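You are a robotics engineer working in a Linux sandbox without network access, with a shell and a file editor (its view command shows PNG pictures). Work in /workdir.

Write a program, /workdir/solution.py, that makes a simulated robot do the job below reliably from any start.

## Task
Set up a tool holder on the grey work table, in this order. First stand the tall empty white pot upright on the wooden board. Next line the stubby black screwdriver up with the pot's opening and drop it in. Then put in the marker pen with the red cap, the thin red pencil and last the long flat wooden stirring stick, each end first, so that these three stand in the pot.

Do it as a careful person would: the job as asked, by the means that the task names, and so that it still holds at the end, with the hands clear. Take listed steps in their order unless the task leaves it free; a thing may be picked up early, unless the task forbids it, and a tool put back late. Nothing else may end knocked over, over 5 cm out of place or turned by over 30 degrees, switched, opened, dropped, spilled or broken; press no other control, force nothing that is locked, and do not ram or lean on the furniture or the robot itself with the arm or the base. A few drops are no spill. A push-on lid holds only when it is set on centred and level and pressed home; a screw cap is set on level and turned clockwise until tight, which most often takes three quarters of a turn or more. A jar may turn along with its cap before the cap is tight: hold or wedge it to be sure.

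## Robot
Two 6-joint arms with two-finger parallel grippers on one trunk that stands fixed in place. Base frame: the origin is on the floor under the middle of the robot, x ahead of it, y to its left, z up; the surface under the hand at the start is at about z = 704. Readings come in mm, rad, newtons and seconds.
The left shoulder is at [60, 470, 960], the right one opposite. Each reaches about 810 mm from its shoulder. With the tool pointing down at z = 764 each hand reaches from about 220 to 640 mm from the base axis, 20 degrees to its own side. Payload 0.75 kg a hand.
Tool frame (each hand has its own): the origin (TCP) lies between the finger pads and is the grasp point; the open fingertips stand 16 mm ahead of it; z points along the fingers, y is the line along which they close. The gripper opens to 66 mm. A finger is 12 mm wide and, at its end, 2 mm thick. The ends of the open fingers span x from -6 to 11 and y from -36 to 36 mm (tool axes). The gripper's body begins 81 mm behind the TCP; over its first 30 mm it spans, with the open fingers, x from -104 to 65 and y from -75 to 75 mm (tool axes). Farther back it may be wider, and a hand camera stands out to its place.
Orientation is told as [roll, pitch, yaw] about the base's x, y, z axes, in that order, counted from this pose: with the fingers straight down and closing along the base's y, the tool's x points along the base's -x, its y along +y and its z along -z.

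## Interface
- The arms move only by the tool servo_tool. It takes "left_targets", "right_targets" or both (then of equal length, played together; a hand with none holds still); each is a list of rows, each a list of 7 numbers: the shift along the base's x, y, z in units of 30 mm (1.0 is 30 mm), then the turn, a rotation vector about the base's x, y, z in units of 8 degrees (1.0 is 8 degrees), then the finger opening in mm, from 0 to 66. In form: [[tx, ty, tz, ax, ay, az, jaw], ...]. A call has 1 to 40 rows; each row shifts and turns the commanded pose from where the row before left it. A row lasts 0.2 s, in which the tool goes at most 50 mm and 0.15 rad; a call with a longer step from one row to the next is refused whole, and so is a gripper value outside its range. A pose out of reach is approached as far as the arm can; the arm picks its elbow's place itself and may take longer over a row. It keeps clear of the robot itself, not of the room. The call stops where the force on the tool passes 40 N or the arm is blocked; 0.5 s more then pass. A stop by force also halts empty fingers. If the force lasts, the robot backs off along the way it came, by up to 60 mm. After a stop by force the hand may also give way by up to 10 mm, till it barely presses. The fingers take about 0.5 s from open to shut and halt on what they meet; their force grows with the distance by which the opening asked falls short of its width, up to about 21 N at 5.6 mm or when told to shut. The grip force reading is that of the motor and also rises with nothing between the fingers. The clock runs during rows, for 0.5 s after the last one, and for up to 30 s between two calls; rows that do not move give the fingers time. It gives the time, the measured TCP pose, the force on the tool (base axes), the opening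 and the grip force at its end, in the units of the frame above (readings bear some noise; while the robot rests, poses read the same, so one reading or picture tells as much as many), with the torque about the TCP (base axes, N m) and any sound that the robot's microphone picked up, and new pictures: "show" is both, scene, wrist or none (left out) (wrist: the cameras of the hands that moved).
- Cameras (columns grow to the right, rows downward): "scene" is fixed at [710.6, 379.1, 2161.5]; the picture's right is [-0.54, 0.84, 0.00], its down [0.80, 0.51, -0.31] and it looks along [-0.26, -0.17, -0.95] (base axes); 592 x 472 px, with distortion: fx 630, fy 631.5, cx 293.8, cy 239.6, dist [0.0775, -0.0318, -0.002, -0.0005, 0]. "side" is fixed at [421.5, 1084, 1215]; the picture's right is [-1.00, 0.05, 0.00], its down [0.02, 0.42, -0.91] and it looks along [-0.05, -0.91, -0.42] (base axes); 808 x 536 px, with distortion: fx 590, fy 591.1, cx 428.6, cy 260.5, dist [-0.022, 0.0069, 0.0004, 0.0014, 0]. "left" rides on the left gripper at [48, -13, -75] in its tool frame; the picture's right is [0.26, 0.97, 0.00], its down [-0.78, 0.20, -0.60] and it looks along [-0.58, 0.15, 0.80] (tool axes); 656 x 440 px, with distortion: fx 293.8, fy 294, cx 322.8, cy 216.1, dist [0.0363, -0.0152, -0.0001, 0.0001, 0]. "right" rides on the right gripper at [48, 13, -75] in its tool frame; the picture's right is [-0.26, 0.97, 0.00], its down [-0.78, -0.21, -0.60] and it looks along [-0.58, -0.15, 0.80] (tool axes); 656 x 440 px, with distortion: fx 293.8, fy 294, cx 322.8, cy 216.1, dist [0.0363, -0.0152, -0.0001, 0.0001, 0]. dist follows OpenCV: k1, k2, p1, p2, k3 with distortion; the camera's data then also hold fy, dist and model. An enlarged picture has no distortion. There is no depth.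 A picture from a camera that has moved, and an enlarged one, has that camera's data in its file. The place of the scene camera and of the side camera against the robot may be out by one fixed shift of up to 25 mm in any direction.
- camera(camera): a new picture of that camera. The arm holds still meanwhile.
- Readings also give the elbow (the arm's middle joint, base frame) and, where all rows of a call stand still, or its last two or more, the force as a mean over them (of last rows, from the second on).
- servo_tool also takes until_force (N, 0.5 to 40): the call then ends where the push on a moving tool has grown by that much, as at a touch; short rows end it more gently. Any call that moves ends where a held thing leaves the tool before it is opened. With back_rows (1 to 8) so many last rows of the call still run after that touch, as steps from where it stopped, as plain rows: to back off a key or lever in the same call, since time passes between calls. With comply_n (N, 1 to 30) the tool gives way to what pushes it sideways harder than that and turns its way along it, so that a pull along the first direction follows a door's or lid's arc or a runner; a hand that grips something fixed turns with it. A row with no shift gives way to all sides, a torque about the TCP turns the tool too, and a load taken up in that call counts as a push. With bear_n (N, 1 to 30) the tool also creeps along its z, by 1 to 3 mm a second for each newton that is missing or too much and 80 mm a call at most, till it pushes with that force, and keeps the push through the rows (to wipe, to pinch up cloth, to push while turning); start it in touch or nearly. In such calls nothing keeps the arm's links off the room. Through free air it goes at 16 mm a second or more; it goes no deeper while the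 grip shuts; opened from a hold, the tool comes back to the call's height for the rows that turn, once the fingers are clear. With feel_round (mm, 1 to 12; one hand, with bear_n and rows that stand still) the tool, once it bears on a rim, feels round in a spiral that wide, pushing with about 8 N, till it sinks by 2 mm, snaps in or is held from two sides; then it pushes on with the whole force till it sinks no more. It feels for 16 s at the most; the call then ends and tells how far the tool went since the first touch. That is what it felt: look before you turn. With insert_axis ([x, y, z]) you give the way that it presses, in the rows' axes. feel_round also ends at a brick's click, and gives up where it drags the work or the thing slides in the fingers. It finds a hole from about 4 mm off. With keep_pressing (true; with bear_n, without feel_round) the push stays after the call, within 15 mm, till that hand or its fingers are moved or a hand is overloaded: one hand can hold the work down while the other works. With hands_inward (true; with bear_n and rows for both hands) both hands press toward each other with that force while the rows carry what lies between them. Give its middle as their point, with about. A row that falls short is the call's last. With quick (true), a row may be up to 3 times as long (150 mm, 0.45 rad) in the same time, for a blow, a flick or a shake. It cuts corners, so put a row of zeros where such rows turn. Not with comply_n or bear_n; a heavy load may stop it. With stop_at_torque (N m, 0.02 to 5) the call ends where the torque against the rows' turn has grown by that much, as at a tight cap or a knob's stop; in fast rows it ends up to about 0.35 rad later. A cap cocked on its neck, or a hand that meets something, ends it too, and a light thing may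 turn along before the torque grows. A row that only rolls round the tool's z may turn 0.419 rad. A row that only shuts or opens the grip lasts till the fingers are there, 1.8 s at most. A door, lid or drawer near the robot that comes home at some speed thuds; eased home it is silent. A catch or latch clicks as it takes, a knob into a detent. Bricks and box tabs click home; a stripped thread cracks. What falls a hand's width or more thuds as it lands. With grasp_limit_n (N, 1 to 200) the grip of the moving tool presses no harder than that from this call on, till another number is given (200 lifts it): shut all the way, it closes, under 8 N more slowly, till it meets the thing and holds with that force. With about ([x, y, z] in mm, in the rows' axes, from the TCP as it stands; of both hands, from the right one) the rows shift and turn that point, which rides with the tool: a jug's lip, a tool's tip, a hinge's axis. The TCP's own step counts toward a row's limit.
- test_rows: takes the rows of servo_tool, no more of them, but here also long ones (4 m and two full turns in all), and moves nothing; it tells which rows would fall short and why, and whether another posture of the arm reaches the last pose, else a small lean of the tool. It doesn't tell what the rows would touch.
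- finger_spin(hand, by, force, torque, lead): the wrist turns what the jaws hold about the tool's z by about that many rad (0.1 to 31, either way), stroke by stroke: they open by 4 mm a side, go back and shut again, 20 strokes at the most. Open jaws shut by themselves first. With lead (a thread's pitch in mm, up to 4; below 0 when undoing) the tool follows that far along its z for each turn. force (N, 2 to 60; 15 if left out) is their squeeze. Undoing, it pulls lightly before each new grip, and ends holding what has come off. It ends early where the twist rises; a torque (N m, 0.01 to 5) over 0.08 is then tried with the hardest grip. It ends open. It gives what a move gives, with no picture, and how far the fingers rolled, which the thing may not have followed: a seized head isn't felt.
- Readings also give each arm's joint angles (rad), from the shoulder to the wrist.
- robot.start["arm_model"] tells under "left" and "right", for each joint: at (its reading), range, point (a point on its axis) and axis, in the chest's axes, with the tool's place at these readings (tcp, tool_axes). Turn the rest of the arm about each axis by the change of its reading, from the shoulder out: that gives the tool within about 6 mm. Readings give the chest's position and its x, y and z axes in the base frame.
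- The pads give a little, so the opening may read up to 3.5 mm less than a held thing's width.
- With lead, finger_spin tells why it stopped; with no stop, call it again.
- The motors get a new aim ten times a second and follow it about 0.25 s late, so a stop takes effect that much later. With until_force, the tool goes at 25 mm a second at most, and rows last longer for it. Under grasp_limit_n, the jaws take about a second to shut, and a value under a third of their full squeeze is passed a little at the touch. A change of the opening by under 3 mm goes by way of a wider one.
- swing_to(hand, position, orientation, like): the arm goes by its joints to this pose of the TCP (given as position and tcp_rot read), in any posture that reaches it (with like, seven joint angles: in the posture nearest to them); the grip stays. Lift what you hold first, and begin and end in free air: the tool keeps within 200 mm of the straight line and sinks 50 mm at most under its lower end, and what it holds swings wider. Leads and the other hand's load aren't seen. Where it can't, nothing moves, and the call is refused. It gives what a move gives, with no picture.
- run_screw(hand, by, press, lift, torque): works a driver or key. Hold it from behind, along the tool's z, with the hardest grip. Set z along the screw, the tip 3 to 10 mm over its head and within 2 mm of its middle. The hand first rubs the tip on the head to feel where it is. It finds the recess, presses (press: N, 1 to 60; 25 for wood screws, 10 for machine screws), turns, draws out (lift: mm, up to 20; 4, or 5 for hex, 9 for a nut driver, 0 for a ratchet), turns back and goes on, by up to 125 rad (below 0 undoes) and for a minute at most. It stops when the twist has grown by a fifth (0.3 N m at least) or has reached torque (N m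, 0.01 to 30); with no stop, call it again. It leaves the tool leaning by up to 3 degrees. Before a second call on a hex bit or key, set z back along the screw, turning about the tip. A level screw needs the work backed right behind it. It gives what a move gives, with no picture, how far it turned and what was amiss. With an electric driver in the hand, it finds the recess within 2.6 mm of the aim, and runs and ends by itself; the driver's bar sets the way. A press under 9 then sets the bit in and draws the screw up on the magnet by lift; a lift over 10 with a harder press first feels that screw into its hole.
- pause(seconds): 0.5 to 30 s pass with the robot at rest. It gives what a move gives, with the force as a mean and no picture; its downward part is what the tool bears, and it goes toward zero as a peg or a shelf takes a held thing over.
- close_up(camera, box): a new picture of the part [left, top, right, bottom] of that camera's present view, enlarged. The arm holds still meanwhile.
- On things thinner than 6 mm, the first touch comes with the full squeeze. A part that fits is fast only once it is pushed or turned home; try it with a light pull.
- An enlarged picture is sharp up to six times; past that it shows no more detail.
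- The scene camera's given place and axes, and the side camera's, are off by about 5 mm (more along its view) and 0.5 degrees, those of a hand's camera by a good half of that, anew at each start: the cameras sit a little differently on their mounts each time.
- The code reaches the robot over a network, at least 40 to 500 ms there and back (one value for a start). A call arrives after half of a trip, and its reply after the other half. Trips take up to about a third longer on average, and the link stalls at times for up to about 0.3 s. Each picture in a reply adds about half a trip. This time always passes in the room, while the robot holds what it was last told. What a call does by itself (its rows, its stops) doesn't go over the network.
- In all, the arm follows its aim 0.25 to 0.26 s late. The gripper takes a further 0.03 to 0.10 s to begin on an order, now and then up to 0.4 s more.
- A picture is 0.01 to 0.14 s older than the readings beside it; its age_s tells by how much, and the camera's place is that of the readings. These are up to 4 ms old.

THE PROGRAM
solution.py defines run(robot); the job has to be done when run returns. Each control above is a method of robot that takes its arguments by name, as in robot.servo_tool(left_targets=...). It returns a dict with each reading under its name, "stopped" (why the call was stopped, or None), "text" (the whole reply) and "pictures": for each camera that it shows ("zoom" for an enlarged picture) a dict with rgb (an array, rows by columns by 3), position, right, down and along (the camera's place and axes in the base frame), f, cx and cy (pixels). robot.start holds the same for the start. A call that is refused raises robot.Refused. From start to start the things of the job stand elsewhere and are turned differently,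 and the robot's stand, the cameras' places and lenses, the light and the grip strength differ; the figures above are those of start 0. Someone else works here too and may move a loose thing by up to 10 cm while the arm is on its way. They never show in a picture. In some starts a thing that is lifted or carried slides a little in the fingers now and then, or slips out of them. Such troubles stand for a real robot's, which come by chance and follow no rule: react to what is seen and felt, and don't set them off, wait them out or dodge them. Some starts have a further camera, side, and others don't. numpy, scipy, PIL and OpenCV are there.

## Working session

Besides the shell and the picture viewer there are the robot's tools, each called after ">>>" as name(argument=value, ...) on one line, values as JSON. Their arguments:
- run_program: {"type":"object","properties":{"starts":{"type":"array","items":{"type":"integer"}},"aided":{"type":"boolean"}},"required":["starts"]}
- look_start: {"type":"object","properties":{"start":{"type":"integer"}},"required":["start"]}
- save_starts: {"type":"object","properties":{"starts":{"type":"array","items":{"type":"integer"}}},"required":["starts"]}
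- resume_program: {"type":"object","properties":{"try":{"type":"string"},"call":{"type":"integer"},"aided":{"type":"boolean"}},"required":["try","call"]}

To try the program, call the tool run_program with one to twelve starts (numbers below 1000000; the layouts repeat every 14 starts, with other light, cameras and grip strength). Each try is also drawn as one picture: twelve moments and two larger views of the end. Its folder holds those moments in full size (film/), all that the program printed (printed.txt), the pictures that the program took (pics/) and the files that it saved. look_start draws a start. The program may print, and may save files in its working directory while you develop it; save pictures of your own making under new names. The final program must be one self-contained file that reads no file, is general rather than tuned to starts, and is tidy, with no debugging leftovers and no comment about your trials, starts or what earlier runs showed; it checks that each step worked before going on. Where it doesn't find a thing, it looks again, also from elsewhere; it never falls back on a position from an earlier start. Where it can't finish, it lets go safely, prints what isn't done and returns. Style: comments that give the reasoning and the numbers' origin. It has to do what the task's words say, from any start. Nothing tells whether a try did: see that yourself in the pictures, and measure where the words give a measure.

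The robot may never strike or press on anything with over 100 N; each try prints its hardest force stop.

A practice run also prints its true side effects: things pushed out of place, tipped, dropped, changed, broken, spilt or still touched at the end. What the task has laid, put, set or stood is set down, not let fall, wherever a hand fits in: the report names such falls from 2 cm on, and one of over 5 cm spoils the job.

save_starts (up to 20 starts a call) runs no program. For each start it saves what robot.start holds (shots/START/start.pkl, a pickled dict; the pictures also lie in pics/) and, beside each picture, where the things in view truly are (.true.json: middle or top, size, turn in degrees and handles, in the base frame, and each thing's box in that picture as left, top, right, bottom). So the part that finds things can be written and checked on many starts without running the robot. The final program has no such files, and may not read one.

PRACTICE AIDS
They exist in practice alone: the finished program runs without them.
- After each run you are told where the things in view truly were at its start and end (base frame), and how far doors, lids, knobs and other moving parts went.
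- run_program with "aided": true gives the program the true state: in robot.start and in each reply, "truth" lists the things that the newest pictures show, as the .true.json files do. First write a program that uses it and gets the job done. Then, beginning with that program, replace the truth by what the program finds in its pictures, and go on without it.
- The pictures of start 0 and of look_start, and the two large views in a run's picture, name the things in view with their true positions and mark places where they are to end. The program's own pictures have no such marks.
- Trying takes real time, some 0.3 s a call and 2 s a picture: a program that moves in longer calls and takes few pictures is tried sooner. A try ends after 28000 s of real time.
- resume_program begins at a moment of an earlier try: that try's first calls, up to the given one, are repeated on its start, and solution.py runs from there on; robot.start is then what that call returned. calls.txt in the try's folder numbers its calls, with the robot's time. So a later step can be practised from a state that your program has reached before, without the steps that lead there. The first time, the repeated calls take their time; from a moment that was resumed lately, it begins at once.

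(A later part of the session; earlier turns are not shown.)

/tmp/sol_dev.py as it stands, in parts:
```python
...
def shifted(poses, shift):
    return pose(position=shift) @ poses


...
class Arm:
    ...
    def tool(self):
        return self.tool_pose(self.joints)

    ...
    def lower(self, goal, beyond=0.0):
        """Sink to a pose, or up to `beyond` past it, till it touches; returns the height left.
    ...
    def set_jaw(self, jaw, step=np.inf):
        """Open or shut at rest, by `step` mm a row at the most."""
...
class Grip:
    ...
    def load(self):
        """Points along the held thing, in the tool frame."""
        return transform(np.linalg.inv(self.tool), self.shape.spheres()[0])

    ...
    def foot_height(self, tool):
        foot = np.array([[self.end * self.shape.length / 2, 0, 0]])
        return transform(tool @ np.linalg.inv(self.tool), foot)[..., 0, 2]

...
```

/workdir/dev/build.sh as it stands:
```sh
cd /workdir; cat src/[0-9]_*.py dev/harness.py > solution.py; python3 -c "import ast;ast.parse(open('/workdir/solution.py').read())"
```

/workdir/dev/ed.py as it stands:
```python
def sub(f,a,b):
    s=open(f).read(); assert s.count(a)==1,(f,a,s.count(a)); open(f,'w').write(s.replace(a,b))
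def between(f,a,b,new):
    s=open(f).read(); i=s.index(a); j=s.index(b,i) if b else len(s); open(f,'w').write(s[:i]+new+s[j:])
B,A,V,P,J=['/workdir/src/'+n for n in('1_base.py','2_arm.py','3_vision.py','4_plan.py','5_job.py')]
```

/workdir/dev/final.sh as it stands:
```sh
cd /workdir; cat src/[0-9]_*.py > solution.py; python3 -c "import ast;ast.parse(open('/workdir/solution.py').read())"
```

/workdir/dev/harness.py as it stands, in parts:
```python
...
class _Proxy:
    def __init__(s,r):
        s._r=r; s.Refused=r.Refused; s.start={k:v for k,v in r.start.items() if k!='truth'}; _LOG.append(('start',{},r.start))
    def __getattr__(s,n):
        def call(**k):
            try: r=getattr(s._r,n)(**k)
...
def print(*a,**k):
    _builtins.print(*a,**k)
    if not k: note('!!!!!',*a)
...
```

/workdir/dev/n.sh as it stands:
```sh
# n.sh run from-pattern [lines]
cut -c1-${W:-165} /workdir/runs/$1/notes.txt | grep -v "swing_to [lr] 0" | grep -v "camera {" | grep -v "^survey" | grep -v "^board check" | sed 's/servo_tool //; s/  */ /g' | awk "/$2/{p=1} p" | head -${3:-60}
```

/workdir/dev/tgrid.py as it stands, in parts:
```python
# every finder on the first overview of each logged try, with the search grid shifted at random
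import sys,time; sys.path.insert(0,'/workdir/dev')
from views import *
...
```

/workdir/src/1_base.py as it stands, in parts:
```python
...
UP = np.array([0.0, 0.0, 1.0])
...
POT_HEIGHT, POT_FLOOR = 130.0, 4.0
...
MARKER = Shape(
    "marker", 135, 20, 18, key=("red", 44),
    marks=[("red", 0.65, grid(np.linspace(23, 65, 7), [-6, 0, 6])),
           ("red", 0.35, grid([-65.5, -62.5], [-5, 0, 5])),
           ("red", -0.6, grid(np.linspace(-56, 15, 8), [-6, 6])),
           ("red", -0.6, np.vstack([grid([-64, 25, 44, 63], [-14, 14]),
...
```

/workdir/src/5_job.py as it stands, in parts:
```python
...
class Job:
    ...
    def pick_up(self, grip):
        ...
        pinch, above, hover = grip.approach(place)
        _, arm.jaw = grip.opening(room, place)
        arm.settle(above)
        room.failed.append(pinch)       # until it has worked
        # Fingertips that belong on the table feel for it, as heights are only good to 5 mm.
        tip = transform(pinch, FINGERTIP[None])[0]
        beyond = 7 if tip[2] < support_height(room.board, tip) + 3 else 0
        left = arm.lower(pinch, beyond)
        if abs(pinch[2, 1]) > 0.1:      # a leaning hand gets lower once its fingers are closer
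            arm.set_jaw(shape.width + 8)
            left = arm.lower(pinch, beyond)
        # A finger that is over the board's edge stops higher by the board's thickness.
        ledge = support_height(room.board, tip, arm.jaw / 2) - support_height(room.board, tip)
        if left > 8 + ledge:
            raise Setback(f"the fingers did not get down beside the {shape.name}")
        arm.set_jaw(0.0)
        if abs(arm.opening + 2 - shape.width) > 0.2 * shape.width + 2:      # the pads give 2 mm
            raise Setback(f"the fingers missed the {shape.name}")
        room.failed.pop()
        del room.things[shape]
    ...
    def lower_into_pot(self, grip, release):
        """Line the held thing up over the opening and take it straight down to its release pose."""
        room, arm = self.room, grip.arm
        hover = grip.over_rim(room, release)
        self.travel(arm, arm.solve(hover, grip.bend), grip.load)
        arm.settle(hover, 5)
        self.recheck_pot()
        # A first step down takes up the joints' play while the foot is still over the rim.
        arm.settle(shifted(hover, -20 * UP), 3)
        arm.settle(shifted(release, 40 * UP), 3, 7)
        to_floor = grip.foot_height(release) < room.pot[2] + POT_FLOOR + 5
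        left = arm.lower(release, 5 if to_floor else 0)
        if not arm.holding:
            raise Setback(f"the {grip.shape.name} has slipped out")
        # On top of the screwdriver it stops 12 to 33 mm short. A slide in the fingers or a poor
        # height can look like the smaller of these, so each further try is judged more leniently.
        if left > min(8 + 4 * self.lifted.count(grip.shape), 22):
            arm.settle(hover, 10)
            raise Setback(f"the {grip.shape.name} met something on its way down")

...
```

```bash
cd /workdir/runs/022_start79; head -5 calls.txt; grep -n "camera\|close_up" calls.txt | awk '{print $1,$2,$4}' | tr '\n' ';'; wc -l calls.txt; ls -la --time-style=full-iso . pics | head -30; cat pics/215_right.json
```

```text
1 1.4 s swing_to
2 2.6 s swing_to
3 3.9 s swing_to
4 5.2 s swing_to
5 6.4 s swing_to
7:7 7.7 camera;11:11 12.5 camera;14:14 15.7 camera;17:17 19.1 camera;20:20 22.4 camera;24:24 26.3 camera;27:27 29.1 camera;34:34 37.9 camera;37:37 40.5 camera;41:41 44.2 camera;45:45 48.5 camera;49:49 52.7 camera;52:52 55.8 camera;56:56 60.8 camera;57:57 61.0 close_up;58:58 61.1 camera;62:62 66.1 camera;66:66 70.0 camera;80:80 86.3 close_up;95:95 102.4 camera;99:99 106.9 camera;102:102 110.7 camera;106:106 114.9 camera;123:123 133.5 close_up;145:145 157.4 camera;149:149 162.1 camera;153:153 167.4 camera;156:156 175.0 camera;177:177 198.6 camera;181:181 203.8 camera;186:186 213.6 camera;220:220 249.2 camera;224:224 254.3 camera;228:228 258.1 camera;249:249 279.9 close_up;272:272 307.0 camera;276:276 311.7 camera;280:280 316.6 camera;287:287 325.5 camera;304:304 345.0 close_up;326:326 371.9 camera;330:330 377.2 camera;333:333 381.1 camera;336:336 384.2 camera;355:355 402.4 close_up;385:385 438.4 camera;388 calls.txt
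.:
total 1244
drwxr-xr-x   4 agent agent    4096 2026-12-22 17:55:11.105558219 +0000 .
drwxr-xr-x 101 agent agent    4096 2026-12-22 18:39:48.561686218 +0000 ..
-rw-r--r--   1 agent agent    8274 1970-01-01 00:00:00.000000000 +0000 calls.txt
drwxr-xr-x   2 agent agent    4096 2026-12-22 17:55:11.073558218 +0000 film
-rw-r--r--   1 agent agent 1157650 1970-01-01 00:00:00.000000000 +0000 film.png
drwxr-xr-x   2 agent agent    4096 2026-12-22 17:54:30.668576507 +0000 pics
-rw-r--r--   1 agent agent     198 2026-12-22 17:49:11.769541041 +0000 printed.txt
-rw-r--r--   1 agent agent   80648 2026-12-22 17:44:58.563939126 +0000 solution.py

pics:
total 16532
drwxr-xr-x 2 agent agent   4096 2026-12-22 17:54:30.668576507 +0000 .
drwxr-xr-x 4 agent agent   4096 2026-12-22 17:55:11.105558219 +0000 ..
-rw-r--r-- 1 agent agent    272 1970-01-01 00:00:00.000000000 +0000 000_left.json
-rw-r--r-- 1 agent agent 372932 1970-01-01 00:00:00.000000000 +0000 000_left.png
-rw-r--r-- 1 agent agent    278 1970-01-01 00:00:00.000000000 +0000 000_right.json
-rw-r--r-- 1 agent agent 345966 1970-01-01 00:00:00.000000000 +0000 000_right.png
-rw-r--r-- 1 agent agent    275 1970-01-01 00:00:00.000000000 +0000 000_scene.json
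-rw-r--r-- 1 agent agent 343933 1970-01-01 00:00:00.000000000 +0000 000_scene.png
-rw-r--r-- 1 agent agent    272 1970-01-01 00:00:00.000000000 +0000 000_side.json
-rw-r--r-- 1 agent agent 511551 1970-01-01 00:00:00.000000000 +0000 000_side.png
-rw-r--r-- 1 agent agent    275 1970-01-01 00:00:00.000000000 +0000 008_scene.json
-rw-r--r-- 1 agent agent 333372 1970-01-01 00:00:00.000000000 +0000 008_scene.png
-rw-r--r-- 1 agent agent    276 1970-01-01 00:00:00.000000000 +0000 012_left.json
-rw-r--r-- 1 agent agent 328644 1970-01-01 00:00:00.000000000 +0000 012_left.png
-rw-r--r-- 1 agent agent    276 1970-01-01 00:00:00.000000000 +0000 016_left.json
-rw-r--r-- 1 agent agent 334097 1970-01-01 00:00:00.000000000 +0000 016_left.png
-rw-r--r-- 1 agent agent    276 1970-01-01 00:00:00.000000000 +0000 019_left.json
{"position": [559.8, -297.2, 836.4], "right": [-0.9552, -0.1428, -0.259], "down": [-0.2868, 0.6617, 0.6928], "along": [0.0725, 0.7361, -0.673], "f": 293.8, "cx": 322.8, "cy": 216.1, "fy": 294.0, "dist": [0.0363, -0.0152, -0.0001, 0.0001, 0], "model": "radial", "age_s": 0.045}
```

```bash
cd /workdir/runs/022_start79; sed -n 181,220p calls.txt | tr '\n' ';'; ls film; cat > /workdir/solution.py <<'E'
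def run(robot):
    s=robot.start
    print(s['text'][:1800])
    for c in ('scene','side','right'):
        try: r=robot.camera(camera=c)
        except robot.Refused as e: print(e); continue
        if c=='scene':
            for t in r.get('truth') or []: print(t)
E
```

```text
181 203.8 s camera;182 210.0 s swing_to;183 211.9 s swing_to;184 212.8 s swing_to;185 213.5 s servo_tool;186 213.6 s camera;187 214.9 s servo_tool;188 215.7 s servo_tool;189 216.7 s servo_tool;190 217.6 s servo_tool;191 218.4 s servo_tool;192 219.2 s servo_tool;193 220.4 s servo_tool;194 221.2 s servo_tool;195 221.9 s servo_tool;196 223.0 s servo_tool;197 223.9 s servo_tool;198 224.7 s servo_tool;199 225.4 s servo_tool;200 226.3 s servo_tool;201 227.1 s servo_tool;202 228.1 s servo_tool;203 229.3 s servo_tool;204 231.3 s servo_tool;205 232.6 s servo_tool;206 234.0 s swing_to;207 234.9 s swing_to;208 236.1 s servo_tool;209 237.1 s servo_tool;210 238.1 s servo_tool;211 238.9 s servo_tool;212 239.8 s servo_tool;213 240.6 s servo_tool;214 242.2 s servo_tool;215 244.4 s servo_tool;216 245.6 s servo_tool;217 246.7 s swing_to;218 247.9 s swing_to;219 249.1 s swing_to;220 249.2 s camera;00_0s.png
01_32s.png
02_54s.png
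03_77s.png
04_99s.png
05_133s.png
06_162s.png
07_221s.png
08_262s.png
09_346s.png
10_397s.png
11_443s.png
```

View /workdir/runs/022_start79/pics/215_right.png

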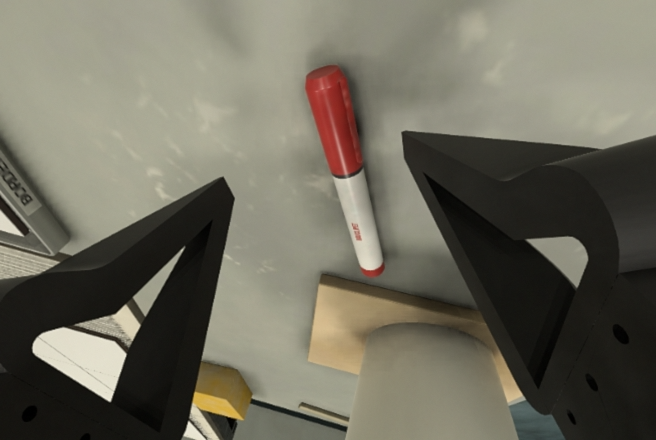

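```bash
cd /workdir/runs/022_start79; sed -n 149,181p calls.txt | tr '\n' ';'; cat pics/182_right.json
```

```text
149 162.1 s camera;150 164.8 s swing_to;151 166.0 s swing_to;152 167.3 s swing_to;153 167.4 s camera;154 173.8 s swing_to;155 174.9 s servo_tool;156 175.0 s camera;157 176.5 s servo_tool;158 177.5 s servo_tool;159 178.4 s servo_tool;160 179.4 s servo_tool;161 180.2 s servo_tool;162 181.2 s servo_tool;163 182.2 s servo_tool;164 183.1 s servo_tool;165 184.0 s servo_tool;166 184.8 s servo_tool;167 185.8 s servo_tool;168 187.0 s servo_tool;169 188.3 s servo_tool;170 189.7 s servo_tool;171 191.5 s servo_tool;172 193.7 s servo_tool;173 194.8 s servo_tool;174 196.0 s swing_to;175 197.3 s swing_to;176 198.5 s swing_to;177 198.6 s camera;178 201.2 s swing_to;179 202.5 s swing_to;180 203.8 s swing_to;181 203.8 s camera;{"position": [544.7, -202.0, 855.4], "right": [0.9392, 0.205, 0.2754], "down": [0.0628, -0.8911, 0.4496], "along": [0.3376, -0.405, -0.8497], "f": 293.8, "cx": 322.8, "cy": 216.1, "fy": 294.0, "dist": [0.0363, -0.0152, -0.0001, 0.0001, 0], "model": "radial", "age_s": 0.02}
```

View /workdir/runs/022_start79/pics/182_right.png

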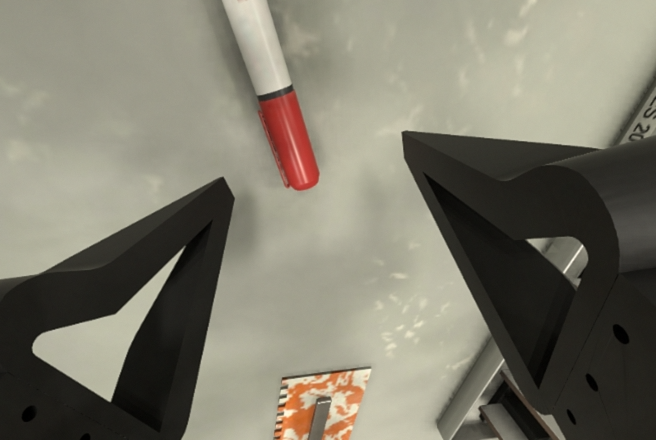

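>>> resume_program(try="022_start79", call=170, aided=true)

```text
start 79: the program ran to its end; ended at 190 s after 3 calls; force stops 1, the hardest at 40 N; side effects: none; picture: runs/026_start79/film.png
truly, at the start (base frame, mm): mixing pot middle [460.0, 213.0, 769.0], turned -131.0 degrees; sample board middle [442.0, -13.0, 710.0], turned 4.0 degrees; stubby screwdriver middle [335.0, -377.0, 720.0], turned -41.0 degrees; marker pen middle [554.0, -194.0, 713.0], turned -62.0 degrees; pencil middle [365.0, -202.0, 708.0], turned -49.0 degrees; stirring stick middle [411.0, 364.0, 708.0], turned -8.0 degrees
truly, at the end (base frame, mm): mixing pot middle [445.0, -32.0, 781.0], turned -136.0 degrees; sample board middle [442.0, -13.0, 710.0], turned 4.0 degrees; stubby screwdriver middle [443.0, -40.0, 737.0], turned 128.0 degrees; marker pen middle [551.0, -193.0, 713.0], turned -65.0 degrees; pencil middle [365.0, -202.0, 708.0], turned -49.0 degrees; stirring stick middle [411.0, 364.0, 708.0], turned -8.0 degrees; notched spreader middle [650.0, -527.0, 739.0], turned -86.0 degrees; square white tile middle [925.0, -153.0, 719.0], turned -90.0 degrees; square white tile middle [925.0, -152.0, 712.0], turned -90.0 degrees; side tray middle [925.0, -285.0, 731.0], turned -90.0 degrees; square white tile middle [925.0, -310.0, 815.0], turned -84.0 degrees; square white tile middle [929.0, -368.0, 815.0], turned -60.0 degrees; square white tile middle [925.0, -426.0, 815.0], turned -84.0 degrees; square white tile middle [929.0, -484.0, 815.0], turned -60.0 degrees
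truly, parts that move: lifter lever turns from 48 (shut) to 0 (open) degrees: 48 at the start, 48 to 48 on the way, 48 at the end
 1.33, 0.192, 0.628, 1.318]
right_elbow: [312.2, -363.8, 1100.3]
right joints allow a turn about the tool's z of: [1.745, -4.363]
chest position: [0.0, 0.2, 960.0]
chest axes: [[1.0, 0.0, 0.0], [0.0, 1.0, -0.0001], [0.0, 0.0001, 1.0]]
stops so far: 1, the hardest at 40 N
stopped in row 2 (right hand): the force on the tool passed its limit at 40 N (the readings are from after the stop); the commanded pose is now the measured one
{'name': 'mixing pot', 'centre': [445.0, -32.0, 781.0], 'size': [136.0, 133.0, 130.0], 'yaw': -136.0, 'tilt': 0, 'foot_top_z': [716.0, 846.0]}
{'name': 'sample board', 'centre': [442.0, -13.0, 710.0], 'size': [220.0, 180.0, 12.0], 'yaw': 4.0, 'tilt': 0, 'foot_top_z': [704.0, 716.0]}
{'name': 'stubby screwdriver', 'centre': [443.0, -40.0, 737.0], 'size': [95.0, 36.0, 33.0], 'yaw': 128.0, 'tilt': 42, 'foot_top_z': [709.0, 764.0], 'handles': [[459.0, -60.0, 738.0]]}
{'name': 'marker pen', 'centre': [551.0, -193.0, 713.0], 'size': [135.0, 20.0, 18.0], 'yaw': -65.0, 'tilt': 18, 'foot_top_z': [702.0, 725.0]}
{'name': 'pencil', 'centre': [365.0, -202.0, 708.0], 'size': [172.0, 8.0, 8.0], 'yaw': -49.0, 'tilt': 0, 'foot_top_z': [704.0, 712.0]}
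{'name': 'stirring stick', 'centre': [411.0, 364.0, 708.0], 'size': [240.0, 22.0, 8.0], 'yaw': -8.0, 'tilt': 0, 'foot_top_z': [704.0, 712.0]}
{'name': 'notched spreader', 'centre': [650.0, -527.0, 739.0], 'size': [207.0, 80.0, 70.0], 'yaw': -86.0, 'tilt': 0, 'foot_top_z': [704.0, 774.0]}
{'name': 'square white tile', 'centre': [925.0, -153.0, 719.0], 'size': [199.0, 199.0, 8.0], 'yaw': -90.0, 'tilt': 0, 'foot_top_z': [715.0, 723.0]}
{'name': 'square white tile', 'centre': [925.0, -152.0, 712.0], 'size': [199.0, 199.0, 8.0], 'yaw': -90.0, 'tilt': 0, 'foot_top_z': [708.0, 715.0]}
{'name': 'side tray', 'centre': [925.0, -285.0, 731.0], 'size': [500.0, 250.0, 55.0], 'yaw': -90.0, 'tilt': 0, 'foot_top_z': [704.0, 759.0]}
{'name': 'square white tile', 'centre': [925.0, -310.0, 815.0], 'size': [199.0, 199.0, 8.0], 'yaw': -84.0, 'tilt': 90, 'foot_top_z': [716.0, 915.0]}
{'name': 'square white tile', 'centre': [929.0, -368.0, 815.0], 'size': [199.0, 199.0, 8.0], 'yaw': -60.0, 'tilt': 90, 'foot_top_z': [716.0, 915.0]}
{'name': 'square white tile', 'centre': [925.0, -426.0, 815.0], 'size': [199.0, 199.0, 8.0], 'yaw': -84.0, 'tilt': 90, 'foot_top_z': [716.0, 915.0]}
{'name': 'square white tile', 'centre': [929.0, -484.0, 815.0], 'size': [199.0, 199.0, 8.0], 'yaw': -60.0, 'tilt': 90, 'foot_top_z': [716.0, 915.0]}
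```

```bash
cd /workdir/runs/026_start79; head -24 printed.txt | cut -c1-220; ls pics | tail; cat > /workdir/solution.py <<'E'
def run(robot):
    s=robot.start
    print(*[l for l in s['text'].splitlines() if l.startswith('right') and 'allow' not in l],sep='\n')
E
```

```text
t: 189.7
left_position: [280.9, 534.7, 1102.7]
left_tcp_rot: [-0.042, -0.119, 0.288]
left_ft_force: [2.1, 0.1, 3.1]
left_moment: [-0.08, 0.2, 0.0]
left_gripper_width: 66.1
left_finger_force: 0.0
left_joint angles: [-0.325, -0.492, 0.0, 1.901, 0.045, 1.616, -0.035]
left_elbow: [-24.6, 441.7, 1252.3]
right_position: [574.8, -230.4, 727.0]
right_tcp_rot: [0.306, 0.077, -1.049]
right_ft_force: [1.2, 0.6, -0.8]
right_moment: [0.11, -0.38, -0.06]
right_gripper_width: 32.4
right_finger_force: 0.0
right_joint angles: [0.396, 0.899, 0.0, 1.33, 0.192, 0.628, 1.318]
right_elbow: [312.2, -363.8, 1100.3]
right joints allow a turn about the tool's z of: [1.745, -4.363]
chest position: [0.0, 0.2, 960.0]
chest axes: [[1.0, 0.0, 0.0], [0.0, 1.0, -0.0001], [0.0, 0.0001, 1.0]]
stops so far: 1, the hardest at 40 N
stopped in row 2 (right hand): the force on the tool passed its limit at 40 N (the readings are from after the stop); the commanded pose is now the measured one
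{'name': 'mixing pot', 'centre': [445.0, -32.0, 781.0], 'size': [136.0, 133.0, 130.0], 'yaw': -136.0, 'tilt': 0, 'foot_top_z': [716.0, 846.0]}
{'name': 'sample board', 'centre': [442.0, -13.0, 710.0], 'size': [220.0, 180.0, 12.0], 'yaw': 4.0, 'tilt': 0, 'foot_top_z': [704.0, 716.0]}
201_scene.json
201_scene.png
202_side.json
202_side.png
203_right.json
203_right.png
```

>>> resume_program(try="022_start79", call=169)

```text
start 79: the program ran to its end; ended at 188 s after 0 calls; force stops 0; side effects: none; picture: runs/027_start79/film.png
truly, at the start (base frame, mm): mixing pot middle [460.0, 213.0, 769.0], turned -131.0 degrees; sample board middle [442.0, -13.0, 710.0], turned 4.0 degrees; stubby screwdriver middle [335.0, -377.0, 720.0], turned -41.0 degrees; marker pen middle [554.0, -194.0, 713.0], turned -62.0 degrees; pencil middle [365.0, -202.0, 708.0], turned -49.0 degrees; stirring stick middle [411.0, 364.0, 708.0], turned -8.0 degrees
truly, at the end (base frame, mm): mixing pot middle [445.0, -32.0, 781.0], turned -136.0 degrees; sample board middle [442.0, -13.0, 710.0], turned 4.0 degrees; stubby screwdriver middle [443.0, -40.0, 737.0], turned 128.0 degrees; marker pen middle [548.0, -195.0, 713.0], turned -67.0 degrees; pencil middle [365.0, -202.0, 708.0], turned -49.0 degrees; stirring stick middle [411.0, 364.0, 708.0], turned -8.0 degrees; notched spreader middle [650.0, -527.0, 739.0], turned -86.0 degrees; square white tile middle [925.0, -153.0, 719.0], turned -90.0 degrees; square white tile middle [925.0, -152.0, 712.0], turned -90.0 degrees; side tray middle [925.0, -285.0, 731.0], turned -90.0 degrees; square white tile middle [925.0, -310.0, 815.0], turned -84.0 degrees; square white tile middle [929.0, -368.0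, 815.0], turned -60.0 degrees; square white tile middle [925.0, -426.0, 815.0], turned -84.0 degrees; square white tile middle [929.0, -484.0, 815.0], turned -60.0 degrees
truly, parts that move: lifter lever turns from 48 (shut) to 0 (open) degrees: 48 at the start, 48 to 48 on the way, 48 at the end
right_position: [568.4, -233.1, 725.7]
right_tcp_rot: [0.28, 0.08, -1.049]
right_ft_force: [-21.9, -9.5, 15.4]
right_moment: [-0.29, 0.8, 0.05]
right_gripper_width: 29.0
right_finger_force: 3.6
right_joint angles: [0.396, 0.894, 0.0, 1.34, 0.187, 0.648, 1.321]
right_elbow: [311.2, -363.8, 1102.3]
```

>>> resume_program(try="022_start79", call=168)

```text
start 79: the program ran to its end; ended at 187 s after 0 calls; force stops 0; side effects: none; picture: runs/028_start79/film.png
truly, at the start (base frame, mm): mixing pot middle [460.0, 213.0, 769.0], turned -131.0 degrees; sample board middle [442.0, -13.0, 710.0], turned 4.0 degrees; stubby screwdriver middle [335.0, -377.0, 720.0], turned -41.0 degrees; marker pen middle [554.0, -194.0, 713.0], turned -62.0 degrees; pencil middle [365.0, -202.0, 708.0], turned -49.0 degrees; stirring stick middle [411.0, 364.0, 708.0], turned -8.0 degrees
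truly, at the end (base frame, mm): mixing pot middle [445.0, -32.0, 781.0], turned -136.0 degrees; sample board middle [442.0, -13.0, 710.0], turned 4.0 degrees; stubby screwdriver middle [443.0, -40.0, 737.0], turned 128.0 degrees; marker pen middle [547.0, -195.0, 713.0], turned -69.0 degrees; pencil middle [365.0, -202.0, 708.0], turned -49.0 degrees; stirring stick middle [411.0, 364.0, 708.0], turned -8.0 degrees; notched spreader middle [650.0, -527.0, 739.0], turned -86.0 degrees; side tray middle [925.0, -285.0, 731.0], turned -90.0 degrees; square white tile middle [925.0, -153.0, 719.0], turned -90.0 degrees; square white tile middle [925.0, -152.0, 712.0], turned -90.0 degrees; square white tile middle [925.0, -310.0, 815.0], turned -84.0 degrees; square white tile middle [929.0, -368.0, 815.0], turned -60.0 degrees; square white tile middle [925.0, -426.0, 815.0], turned -84.0 degrees
truly, parts that move: lifter lever turns from 48 (shut) to 0 (open) degrees: 48 at the start, 48 to 48 on the way, 48 at the end
right_position: [563.0, -235.6, 725.4]
right_tcp_rot: [0.253, 0.085, -1.054]
right_ft_force: [6.4, 1.5, 2.1]
right_mean force: [8.73, 2.49, 1.44]
right_moment: [0.1, -0.12, -0.05]
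right_gripper_width: 27.4
right_finger_force: 0.0
right_joint angles: [0.396, 0.888, 0.0, 1.347, 0.182, 0.672, 1.332]
right_elbow: [310.1, -363.8, 1102.0]
```

>>> resume_program(try="022_start79", call=167)

```text
start 79: the program ran to its end; ended at 186 s after 0 calls; force stops 0; side effects: none; picture: runs/029_start79/film.png
truly, at the start (base frame, mm): mixing pot middle [460.0, 213.0, 769.0], turned -131.0 degrees; sample board middle [442.0, -13.0, 710.0], turned 4.0 degrees; stubby screwdriver middle [335.0, -377.0, 720.0], turned -41.0 degrees; marker pen middle [554.0, -194.0, 713.0], turned -62.0 degrees; pencil middle [365.0, -202.0, 708.0], turned -49.0 degrees; stirring stick middle [411.0, 364.0, 708.0], turned -8.0 degrees
truly, at the end (base frame, mm): mixing pot middle [445.0, -32.0, 781.0], turned -136.0 degrees; sample board middle [442.0, -13.0, 710.0], turned 4.0 degrees; stubby screwdriver middle [443.0, -40.0, 737.0], turned 128.0 degrees; marker pen middle [554.0, -194.0, 713.0], turned -62.0 degrees; pencil middle [365.0, -202.0, 708.0], turned -49.0 degrees; stirring stick middle [411.0, 364.0, 708.0], turned -8.0 degrees; notched spreader middle [650.0, -527.0, 739.0], turned -86.0 degrees; side tray middle [925.0, -285.0, 731.0], turned -90.0 degrees; square white tile middle [925.0, -153.0, 719.0], turned -90.0 degrees; square white tile middle [925.0, -152.0, 712.0], turned -90.0 degrees; square white tile middle [925.0, -310.0, 815.0], turned -84.0 degrees; square white tile middle [929.0, -368.0, 815.0], turned -60.0 degrees; square white tile middle [925.0, -426.0, 815.0], turned -84.0 degrees; square white tile middle [929.0, -484.0, 815.0], turned -60.0 degrees
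truly, parts that move: lifter lever turns from 48 (shut) to 0 (open) degrees: 48 at the start, 48 to 48 on the way, 48 at the end
right_position: [570.0, -235.8, 727.8]
right_tcp_rot: [0.28, 0.079, -1.056]
right_ft_force: [21.8, 6.2, -0.1]
right_moment: [0.16, -0.55, -0.05]
right_gripper_width: 44.9
right_finger_force: 0.0
right_joint angles: [0.391, 0.888, 0.0, 1.34, 0.183, 0.651, 1.326]
right_elbow: [311.2, -365.8, 1103.3]
```

```bash
cd /workdir; ls dev; cat dev/resume* 2>/dev/null; grep STATE runs/021_start62/notes.txt; sh dev/n.sh 021_start62 "===== stick" 70
```

```text
build.sh
col.py
collect.py
common.py
ed.py
exp1.py
exp2.py
exp3.py
exp4.py
explib.py
final.sh
fit2.py
fitm.py
gaps.py
harness.py
kin.py
lib.py
lint.py
meas.py
mont.py
n.sh
pnp.py
replay.py
s.sh
summ.py
tgrid.py
tinpot.py
tloc.py
tnear.py
tplan.py
tq.py
track.py
troute.py
tscrew.py
tstick.py
views.py
STATE 0 calibrate call 0
STATE 1 stand_pot call 53
STATE 2 screwdriver call 99
STATE 3 marker call 143
STATE 4 pencil call 238
STATE 5 stick call 282
===== stick
STATE 5 stick call 282
locate stick 0.998868703084554 [482.3 277.21 708. ] [0.99 0.16 0. ]
low look stick 1.0000000149011612 [0.46 2.5 0. ]
PLAN stick left cost 2.34 end 1 slant 30 lean -0 goal [412.02 -73.68 839.22] [-0.04 -0.15 -0.99]
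 #294 l 2 t380.0 [417. 283. 770.] [ 0.67 0.45 2.16 -1.1 0.43 -1.28] F [ 10. -7. -11.] P-9.1 w 66.0 
low look stick 0.5666666701436043 [-1.13 -0.38 0. ]
 #296 l 3 t381.6 [422. 278. 755.] [ 0.67 0.5 2.16 -1.3 0.39 -1.05] F [-0. -1. 5.] P4.4 w 48.0 
 #297 l 2 t382.7 [416. 287. 737.] [ 0.67 0.55 2.16 -1.32 0.41 -1.03] F [-8. 7. 9.] P6.3 w 48.0 
 #298 l 1 t383.6 [419. 284. 739.] [ 0.67 0.55 2.14 -1.29 0.41 -1.06] F [-9. 8. 6.] P3.4 w 48.0 
 #299 l 2 t384.7 [420. 285. 733.] [ 0.67 0.57 2.14 -1.34 0.41 -1. ] F [-6. 5. 8.] P5.9 w 48.0 
 #300 l 2 t385.7 [419. 284. 728.] [ 0.67 0.59 2.13 -1.36 0.41 -0.98] F [-7. 7. 9.] P5.7 w 48.0 
 #301 l 1 t386.6 [420. 283. 726.] [ 0.67 0.6 2.13 -1.39 0.4 -0.95] F [-5. 3. 8.] P5.3 w 48.0 
 #302 l 1 t387.5 [419. 283. 722.] [ 0.67 0.61 2.13 -1.41 0.4 -0.93] F [-7. 5. 8.] P5.1 w 48.0 
 #303 l 1 t388.4 [420. 285. 720.] [ 0.66 0.61 2.13 -1.44 0.4 -0.91] F [-7. 4. 7.] P4.7 w 48.0 
 #304 l 1 t389.4 [420. 285. 718.] [ 0.67 0.62 2.13 -1.43 0.41 -0.91] F [-11. 6. 14.] P9.6 w 48.3 
 #305 l 1 t390.3 [420. 285. 718.] [ 0.67 0.62 2.13 -1.41 0.41 -0.93] F [-1. 1. 0.] P0.1 w 48.2 
touch -2.406345140049666
 #306 l 2 t392.1 [419. 283. 719.] [ 0.67 0.62 2.12 -1.38 0.41 -0.97] F [-2. 1. -0.] P-0.4 w 20.8 
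 #307 l 7 t394.3 [419. 286. 763.] [ 0.67 0.48 2.15 -1.11 0.44 -1.26] F [ 8. -7. -13.] P-10.0 w 20.8 
 #313 l 1 t402.7 [ 432. -42. 1075.] [ 0.67 0.67 0.98 1.27 1.15 -1.53] F [-21. 15. -4.] P3.7 w 20.9 
 #314 close_up {'camera': 'scene', 'box': [164, 92, 377, 305]}
HELD stirring stick middle off (tool axes) [ 0.95 4.41 -4.29] tilt 98 expected 81 z [878.0, 1117.0]
hover pot 0.9538213 [ 397. -126. 716.]
hover pot 0.9538213 [ 397. -126. 716.]
 #315 l 2 t404.2 [ 432. -42. 1060.] [ 0.66 0.67 1.03 1.29 1.13 -1.59] F [ 7. -5. 5.] P2.0 w 20.9 
 #316 l 15 t407.9 [432. -42. 966.] [ 0.67 0.76 1.18 1.42 1.07 -1.88] F [ 2. -1. 5.] P3.9 w 20.9 
 #317 l 2 t409.0 [434. -43. 956.] [ 0.67 0.78 1.19 1.44 1.06 -1.89] F [-10. 8. 3.] P3.6 w 20.9 
 #318 l 1 t409.9 [436. -43. 956.] [ 0.67 0.78 1.18 1.43 1.05 -1.88] F [-18. 14. 1.] P3.1 w 20.9 
 #319 l 3 t411.2 [437. -43. 948.] [ 0.67 0.8 1.18 1.44 1.05 -1.91] F [-8. 8. 4.] P4.4 w 20.8 
 #320 l 3 t412.5 [438. -44. 941.] [ 0.67 0.81 1.18 1.45 1.04 -1.92] F [-2. 1. 5.] P4.4 w 20.8 
 #321 l 2 t413.6 [437. -43. 932.] [ 0.67 0.82 1.2 1.46 1.04 -1.95] F [ 4. -2. 5.] P4.5 w 20.8 
 #322 l 2 t414.6 [436. -43. 923.] [ 0.67 0.83 1.2 1.47 1.04 -1.96] F [-15. 10. 4.] P4.5 w 20.8 
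 #323 l 1 t415.5 [438. -44. 919.] [ 0.67 0.84 1.2 1.47 1.04 -1.97] F [-5. 4. 5.] P4.3 w 20.8 
 #324 l 1 t416.4 [438. -44. 920.] [ 0.67 0.84 1.2 1.48 1.04 -1.98] F [1. 0. 5.] P4.6 w 20.8 
 #325 l 1 t417.3 [438. -44. 918.] [ 0.67 0.85 1.2 1.48 1.04 -1.99] F [ 3. -2. 5.] P4.3 w 20.8 
 #326 l 1 t418.2 [439. -44. 917.] [ 0.66 0.85 1.2 1.48 1.04 -1.98] F [0. 0. 6.] P5.0 w 20.8 
 #327 l 1 t419.1 [439. -44. 917.] [ 0.66 0.85 1.2 1.49 1.04 -1.98] F [-8. 7. 7.] P6.7 w 20.8 
 #328 l 1 t420.0 [439. -44. 917.] [ 0.66 0.85 1.2 1.49 1.04 -1.98] F [ 3. -2. 9.] P7.5 w 20.8 
 #329 l 2 t421.1 [438. -43. 917.] [ 0.66 0.85 1.2 1.48 1.04 -1.97] F [ 0. -1. 2.] P1.8 w 20.8 
insert -0.8017424654600518
 #330 l 8 t424.0 [436. -42. 911.] [ 0.67 0.85 1.21 1.46 1.04 -1.95] F [-1. 0. 0.] P0.5 w 51.6 
 #331 l 2 t425.1 [435. -41. 910.] [ 0.67 0.85 1.2 1.45 1.04 -1.92] F [-7. 6. -5.] P-3.9 w 51.6 
 #332 l 2 t426.2 [435. -41. 912.] [ 0.67 0.85 1.2 1.44 1.04 -1.92] F [-1. -0. -9.] P-7.9 w 51.6 
 #333 l 2 t427.3 [436. -42. 923.] [ 0.67 0.83 1.19 1.44 1.04 -1.92] F [ 1. 1. -8.] P-6.9 w 51.6 
 #334 l 7 t429.4 [447. -15. 951.] [ 0.61 0.76 1.24 1.42 1.1 -1.93] F [ 19. -15. -6.] P-7.8 w 51.6 
 #335 l 4 t430.8 [446. -14. 989.] [ 0.61 0.7 1.21 1.37 1.11 -1.81] F [ -1. -1. -10.] P-8.4 w 51.6 
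 #336 l 2 t432.1 [446. -14. 990.] [ 0.61 0.7 1.2 1.37 1.11 -1.81] F [ 6. -6. -6.] P-6.9 w 65.8 
TRUE mixing pot [401.0, -123.0, 781.0] yaw 84.0 tilt 0 [716.0, 846.0]
TRUE stubby screwdriver [398.0, -120.0, 736.0] yaw -28.0 tilt 0 [720.0, 753.0]
TRUE marker pen [439.0, -113.0, 787.0] yaw 19.0 tilt 76 [719.0, 855.0]
TRUE pencil [390.0, -121.0, 786.0] yaw 126.0 tilt 79 [719.0, 854.0]
TRUE stirring stick [417.0, -69.0, 838.0] yaw -109.0 tilt 103 [720.0, 955.0]
refind pot 0.91759616 [ 398. -124. 716.]
in pot screwdriver 0.5965449780225754 [ 394.84 -120.96 736.5 ] [ 0.86 -0.51 0. ]
in pot marker 0.6510352473706007 [ 429.36 -128.44 783.56] [0.33 0.35 0.88]
in pot pencil 0.8022028431732906 [ 381.85 -116.15 790.35] [-0.34 0.51 0.79]
in pot stick 0.9998412363784155 [412.4 -62.5 840. ] [-0. -0. -1.]
```

```bash
cd /workdir; cut -c1-260 runs/025_start62/printed.txt
```

```text
[432.1, -41.9, 1059.9] [7.1, -5.4, 5.0] pot ((401, -123, 781), 84.0, 0, [716.0, 846.0]) screwdriver ((398, -120, 736), -28.0, 0, [720.0, 753.0]) pen ((439, -114, 787), 17.0, 76, [720.0, 855.0]) pencil ((403, -176, 805), -86.0, 90, [720.0, 891.0]) stick ((416, 
[431.8, -41.4, 1039.5] [3.1, -2.2, 6.2] stick ((415, -70, 961), -105.0, 98, [841.0, 1080.0])
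[431.5, -41.6, 1012.6] [2.7, -1.3, 5.3] stick ((414, -69, 934), -106.0, 98, [814.0, 1053.0])
[432.6, -42.2, 985.6] [3.4, -1.7, 5.2] stick ((414, -70, 907), -106.0, 98, [788.0, 1026.0])
[431.5, -41.7, 965.7] [3.1, -1.3, 4.9] stick ((412, -69, 887), -107.0, 98, [767.0, 1006.0])
[434.2, -42.7, 955.7] [-7.4, 6.3, 2.5] stick ((414, -70, 876), -111.0, 98, [757.0, 996.0])
[436.2, -43.0, 954.6] [-11.9, 10.5, 1.4] stick ((417, -70, 876), -109.0, 98, [756.0, 995.0])
[437.2, -43.3, 947.4] [-10.0, 8.7, 4.0] stick ((418, -70, 869), -108.0, 98, [749.0, 989.0])
[438.0, -43.9, 940.1] [-0.8, 1.3, 4.4] stick ((418, -71, 861), -108.0, 98, [741.0, 980.0])
[438.4, -44.0, 932.4] [3.4, -1.9, 5.5] stick ((418, -71, 854), -107.0, 98, [735.0, 974.0])
[438.2, -44.0, 926.9] [2.7, -1.9, 4.7] stick ((418, -71, 849), -107.0, 98, [729.0, 968.0])
[438.1, -43.9, 921.8] [-4.0, 3.8, 5.2] stick ((417, -71, 844), -109.0, 98, [724.0, 963.0])
[438.5, -44.1, 918.1] [-5.0, 3.9, 4.0] pencil ((403, -176, 805), -87.0, 90, [720.0, 891.0]) stick ((418, -71, 840), -107.0, 98, [721.0, 960.0])
[439.3, -44.3, 917.5] [3.1, -1.8, 4.9] pencil ((402, -176, 805), -90.0, 90, [720.0, 891.0]) stick ((419, -71, 839), -106.0, 98, [720.0, 959.0])
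[439.8, -43.9, 917.3] [4.7, -2.5, 5.6] pen ((439, -114, 787), 18.0, 76, [719.0, 855.0]) pencil ((396, -177, 805), -112.0, 94, [720.0, 890.0]) stick ((419, -71, 839), -107.0, 98, [720.0, 958.0])
[439.8, -43.8, 917.2] [4.2, -3.1, 6.5] pen ((438, -111, 787), 28.0, 76, [719.0, 855.0]) pencil ((366, -137, 796), 147.0, 112, [719.0, 873.0]) stick ((419, -71, 839), -107.0, 99, [720.0, 958.0])
[439.7, -43.7, 917.0] [1.5, -1.7, 8.0] pen ((436, -106, 787), 44.0, 76, [719.0, 856.0]) pencil ((397, -116, 786), 104.0, 78, [719.0, 854.0]) stick ((419, -71, 839), -106.0, 99, [720.0, 958.0])
[439.1, -43.3, 917.0] [7.1, -4.8, 2.5] pencil ((398, -116, 786), 103.0, 77, [719.0, 854.0]) stick ((419, -71, 839), -105.0, 99, [720.0, 958.0])
[436.8, -41.6, 912.0] [6.6, -5.8, 0.8] pencil ((399, -116, 786), 103.0, 77, [719.0, 854.0]) stick ((420, -69, 839), -108.0, 101, [720.0, 957.0])
[436.5, -41.4, 911.2] [2.3, -1.8, 0.8]
[436.2, -40.9, 910.2] [3.0, -2.3, -5.3]
[435.0, -41.0, 911.9] [-0.7, 0.5, -8.1]
[435.8, -41.7, 924.3] [1.7, -2.5, -7.5]
[442.6, -27.7, 939.9] [19.1, -16.5, -6.9]
[446.5, -15.2, 949.1] [19.3, -14.8, -6.5]
[445.8, -14.1, 988.5] [-0.6, -0.4, -8.5]
[446.4, -14.2, 990.5] [-1.2, -0.7, -8.6]
[478.0, 180.6, 1037.7] [18.4, -7.6, -0.6]
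[422.1, 379.6, 1081.2] [15.8, -0.4, 4.3]
[286.4, 531.5, 1101.9] [11.3, 2.4, 7.1]
[389.2, -447.0, 1093.7] [-13.9, -0.7, -11.1]
[439.9, -302.0, 1053.0] [-19.2, -7.0, -9.7]
[413.1, -139.9, 980.1] [-23.2, -17.0, -7.9]
```

```bash
cd /workdir; cat dev/s.sh; cp -r src bak/src_025; cat > /tmp/e.py <<'E'
import sys; sys.path.insert(0,'/workdir/dev')
from ed import *
sub(J,'''        if abs(pinch[2, 1]) > 0.1:      # a leaning hand gets lower once its fingers are closer
            arm.set_jaw(shape.width + 8)
            left = arm.lower(pinch, beyond)
''','''        # A leaning hand gets lower once its fingers are closer. The lower one sticks on the
        # table and pulls the hand aside, so it goes on straight down from wherever that is.
        if abs(pinch[2, 1]) > 0.1:
            arm.set_jaw(shape.width + 8)
            left = arm.lower(shifted(arm.tool, (pinch[2, 3] - arm.tool[2, 3]) * UP), beyond)
''')
sub(J,'''        to_floor = grip.foot_height(release) < room.pot[2] + POT_FLOOR + 5
        left = arm.lower(release, 5 if to_floor else 0)
''','''        # The marker feels for the floor. Later things stop just short of it, since pressing on
        # the floor sets what already stands there rolling round the wall.
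        to_floor = grip.foot_height(release) < room.pot[2] + POT_FLOOR + 5
        left = arm.lower(release, to_floor * (5 if grip.shape is MARKER else -4))
''')
E
python3 /tmp/e.py; cat > dev/resume.py <<'E'
# resume.py RUN KEY : dev build that goes on from the start of that step
import sys,pickle,os
st=[s for s in pickle.load(open('/workdir/runs/%s/states.pkl'%sys.argv[1],'rb')) if s['key']==sys.argv[2]][0]
os.system('sh /workdir/dev/build.sh')
open('/workdir/solution.py','a').write('\n_RESUME=_pickle.loads(%r)\n'%pickle.dumps(st))
print('resume at',st['call'])
E
python3 dev/resume.py 021_start62 stick
```

```text
# s.sh run...
for r in "$@"; do echo == $r; grep "PLAN\|^insert\|PEEK\|!!!!\|^hover pot" /workdir/runs/$r/notes.txt | awk '/PLAN marker/{p=1} p' | sed 's/\(pot \[[^]]*\]\)[^;]*; /\1 /; s/screw \(\[[^]]*\] y[^ ]*\)[^;]*; /s\1 /; s/  */ /g; s/\.0 / /g' | cut -c1-190 | grep -v "PEEK open\|^hover"; done
resume at 282
```

>>> resume_program(try="021_start62", call=282, aided=true)

```text
start 62: the program crashed; ended at 359 s after 0 calls; force stops 0; side effects: none; picture: runs/030_start62/film.png
truly, at the start (base frame, mm): mixing pot middle [486.0, 91.0, 769.0], turned 78.0 degrees; sample board middle [407.0, -137.0, 710.0], turned 2.0 degrees; stubby screwdriver middle [476.0, -505.0, 720.0], turned -134.0 degrees; marker pen middle [555.0, -293.0, 713.0], turned 162.0 degrees; pencil middle [361.0, -325.0, 708.0], turned -144.0 degrees; stirring stick middle [482.0, 283.0, 708.0], turned 10.0 degrees
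truly, at the end (base frame, mm): mixing pot middle [401.0, -123.0, 781.0], turned 84.0 degrees; sample board middle [407.0, -137.0, 710.0], turned 2.0 degrees; stubby screwdriver middle [398.0, -120.0, 736.0], turned -28.0 degrees; marker pen middle [439.0, -114.0, 787.0], turned 17.0 degrees; pencil middle [403.0, -176.0, 805.0], turned -86.0 degrees; stirring stick middle [482.0, 283.0, 708.0], turned 10.0 degrees
truly, parts that move: lifter lever turns from 48 (shut) to 0 (open) degrees: 48 at the start, 48 to 48 on the way, 48 at the end
Traceback (most recent call last):
  File "solution.py", line 1700, in run
    try: _run(_Proxy(robot))
         ~~~~^^^^^^^^^^^^^^^
  File "solution.py", line 1602, in run
    job = Job(robot)
  File "solution.py", line 1645, in _job_init
    def _job_init(s,r): _jinit(s,r); _JOB.append(s)
                        ~~~~~~^^^^^
  File "solution.py", line 1233, in __init__
    self.arms = [Arm(robot, side) for side in ("left", "right")]
                 ~~~^^^^^^^^^^^^^
  File "solution.py", line 307, in __init__
    picture = robot.start["pictures"][side]
              ~~~~~~~~~~~~~~~~~~~~~~~^^^^^^
KeyError: 'left'
```

```bash
cd /workdir; python3 - <<'E'
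import sys; sys.path.insert(0,'/workdir/dev')
from ed import *
sub('/workdir/dev/harness.py',"_LOG.append(('start',{},r.start))\n","_LOG.append(('start',{},r.start))\n        if 'left' not in s.start['pictures']: s.start['pictures']={h:r.camera(camera=h)['pictures'][h] for h in('left','right')}\n")
E
python3 dev/resume.py 021_start62 stick
```

```text
resume at 282
```

>>> resume_program(try="021_start62", call=282, aided=true)

```text
start 62: the program ran to its end; ended at 438 s after 60 calls; force stops 0; side effects: none; picture: runs/031_start62/film.png
truly, at the start (base frame, mm): mixing pot middle [486.0, 91.0, 769.0], turned 78.0 degrees; sample board middle [407.0, -137.0, 710.0], turned 2.0 degrees; stubby screwdriver middle [476.0, -505.0, 720.0], turned -134.0 degrees; marker pen middle [555.0, -293.0, 713.0], turned 162.0 degrees; pencil middle [361.0, -325.0, 708.0], turned -144.0 degrees; stirring stick middle [482.0, 283.0, 708.0], turned 10.0 degrees
truly, at the end (base frame, mm): mixing pot middle [400.0, -123.0, 781.0], turned 84.0 degrees; sample board middle [407.0, -137.0, 710.0], turned 2.0 degrees; stubby screwdriver middle [398.0, -120.0, 736.0], turned -28.0 degrees; marker pen middle [439.0, -114.0, 787.0], turned 17.0 degrees; pencil middle [401.0, -176.0, 805.0], turned -92.0 degrees; stirring stick middle [417.0, -70.0, 836.0], turned -109.0 degrees; lifter lever middle [408.0, -650.0, 766.0], turned to 48.0 degrees (shut 48.0, open 0.0); suction lifter middle [430.0, -650.0, 760.0], turned -90.0 degrees
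truly, parts that move: lifter lever turns from 48 (shut) to 0 (open) degrees: 48 at the start, 48 to 48 on the way, 48 at the end
```

```bash
cd /workdir; sh dev/final.sh; python3 dev/lint.py; wc -l solution.py; cp solution.py bak/final_032.py; cp -r src bak/src_032
```

```text
unused global run
unused function run
1617 solution.py
```

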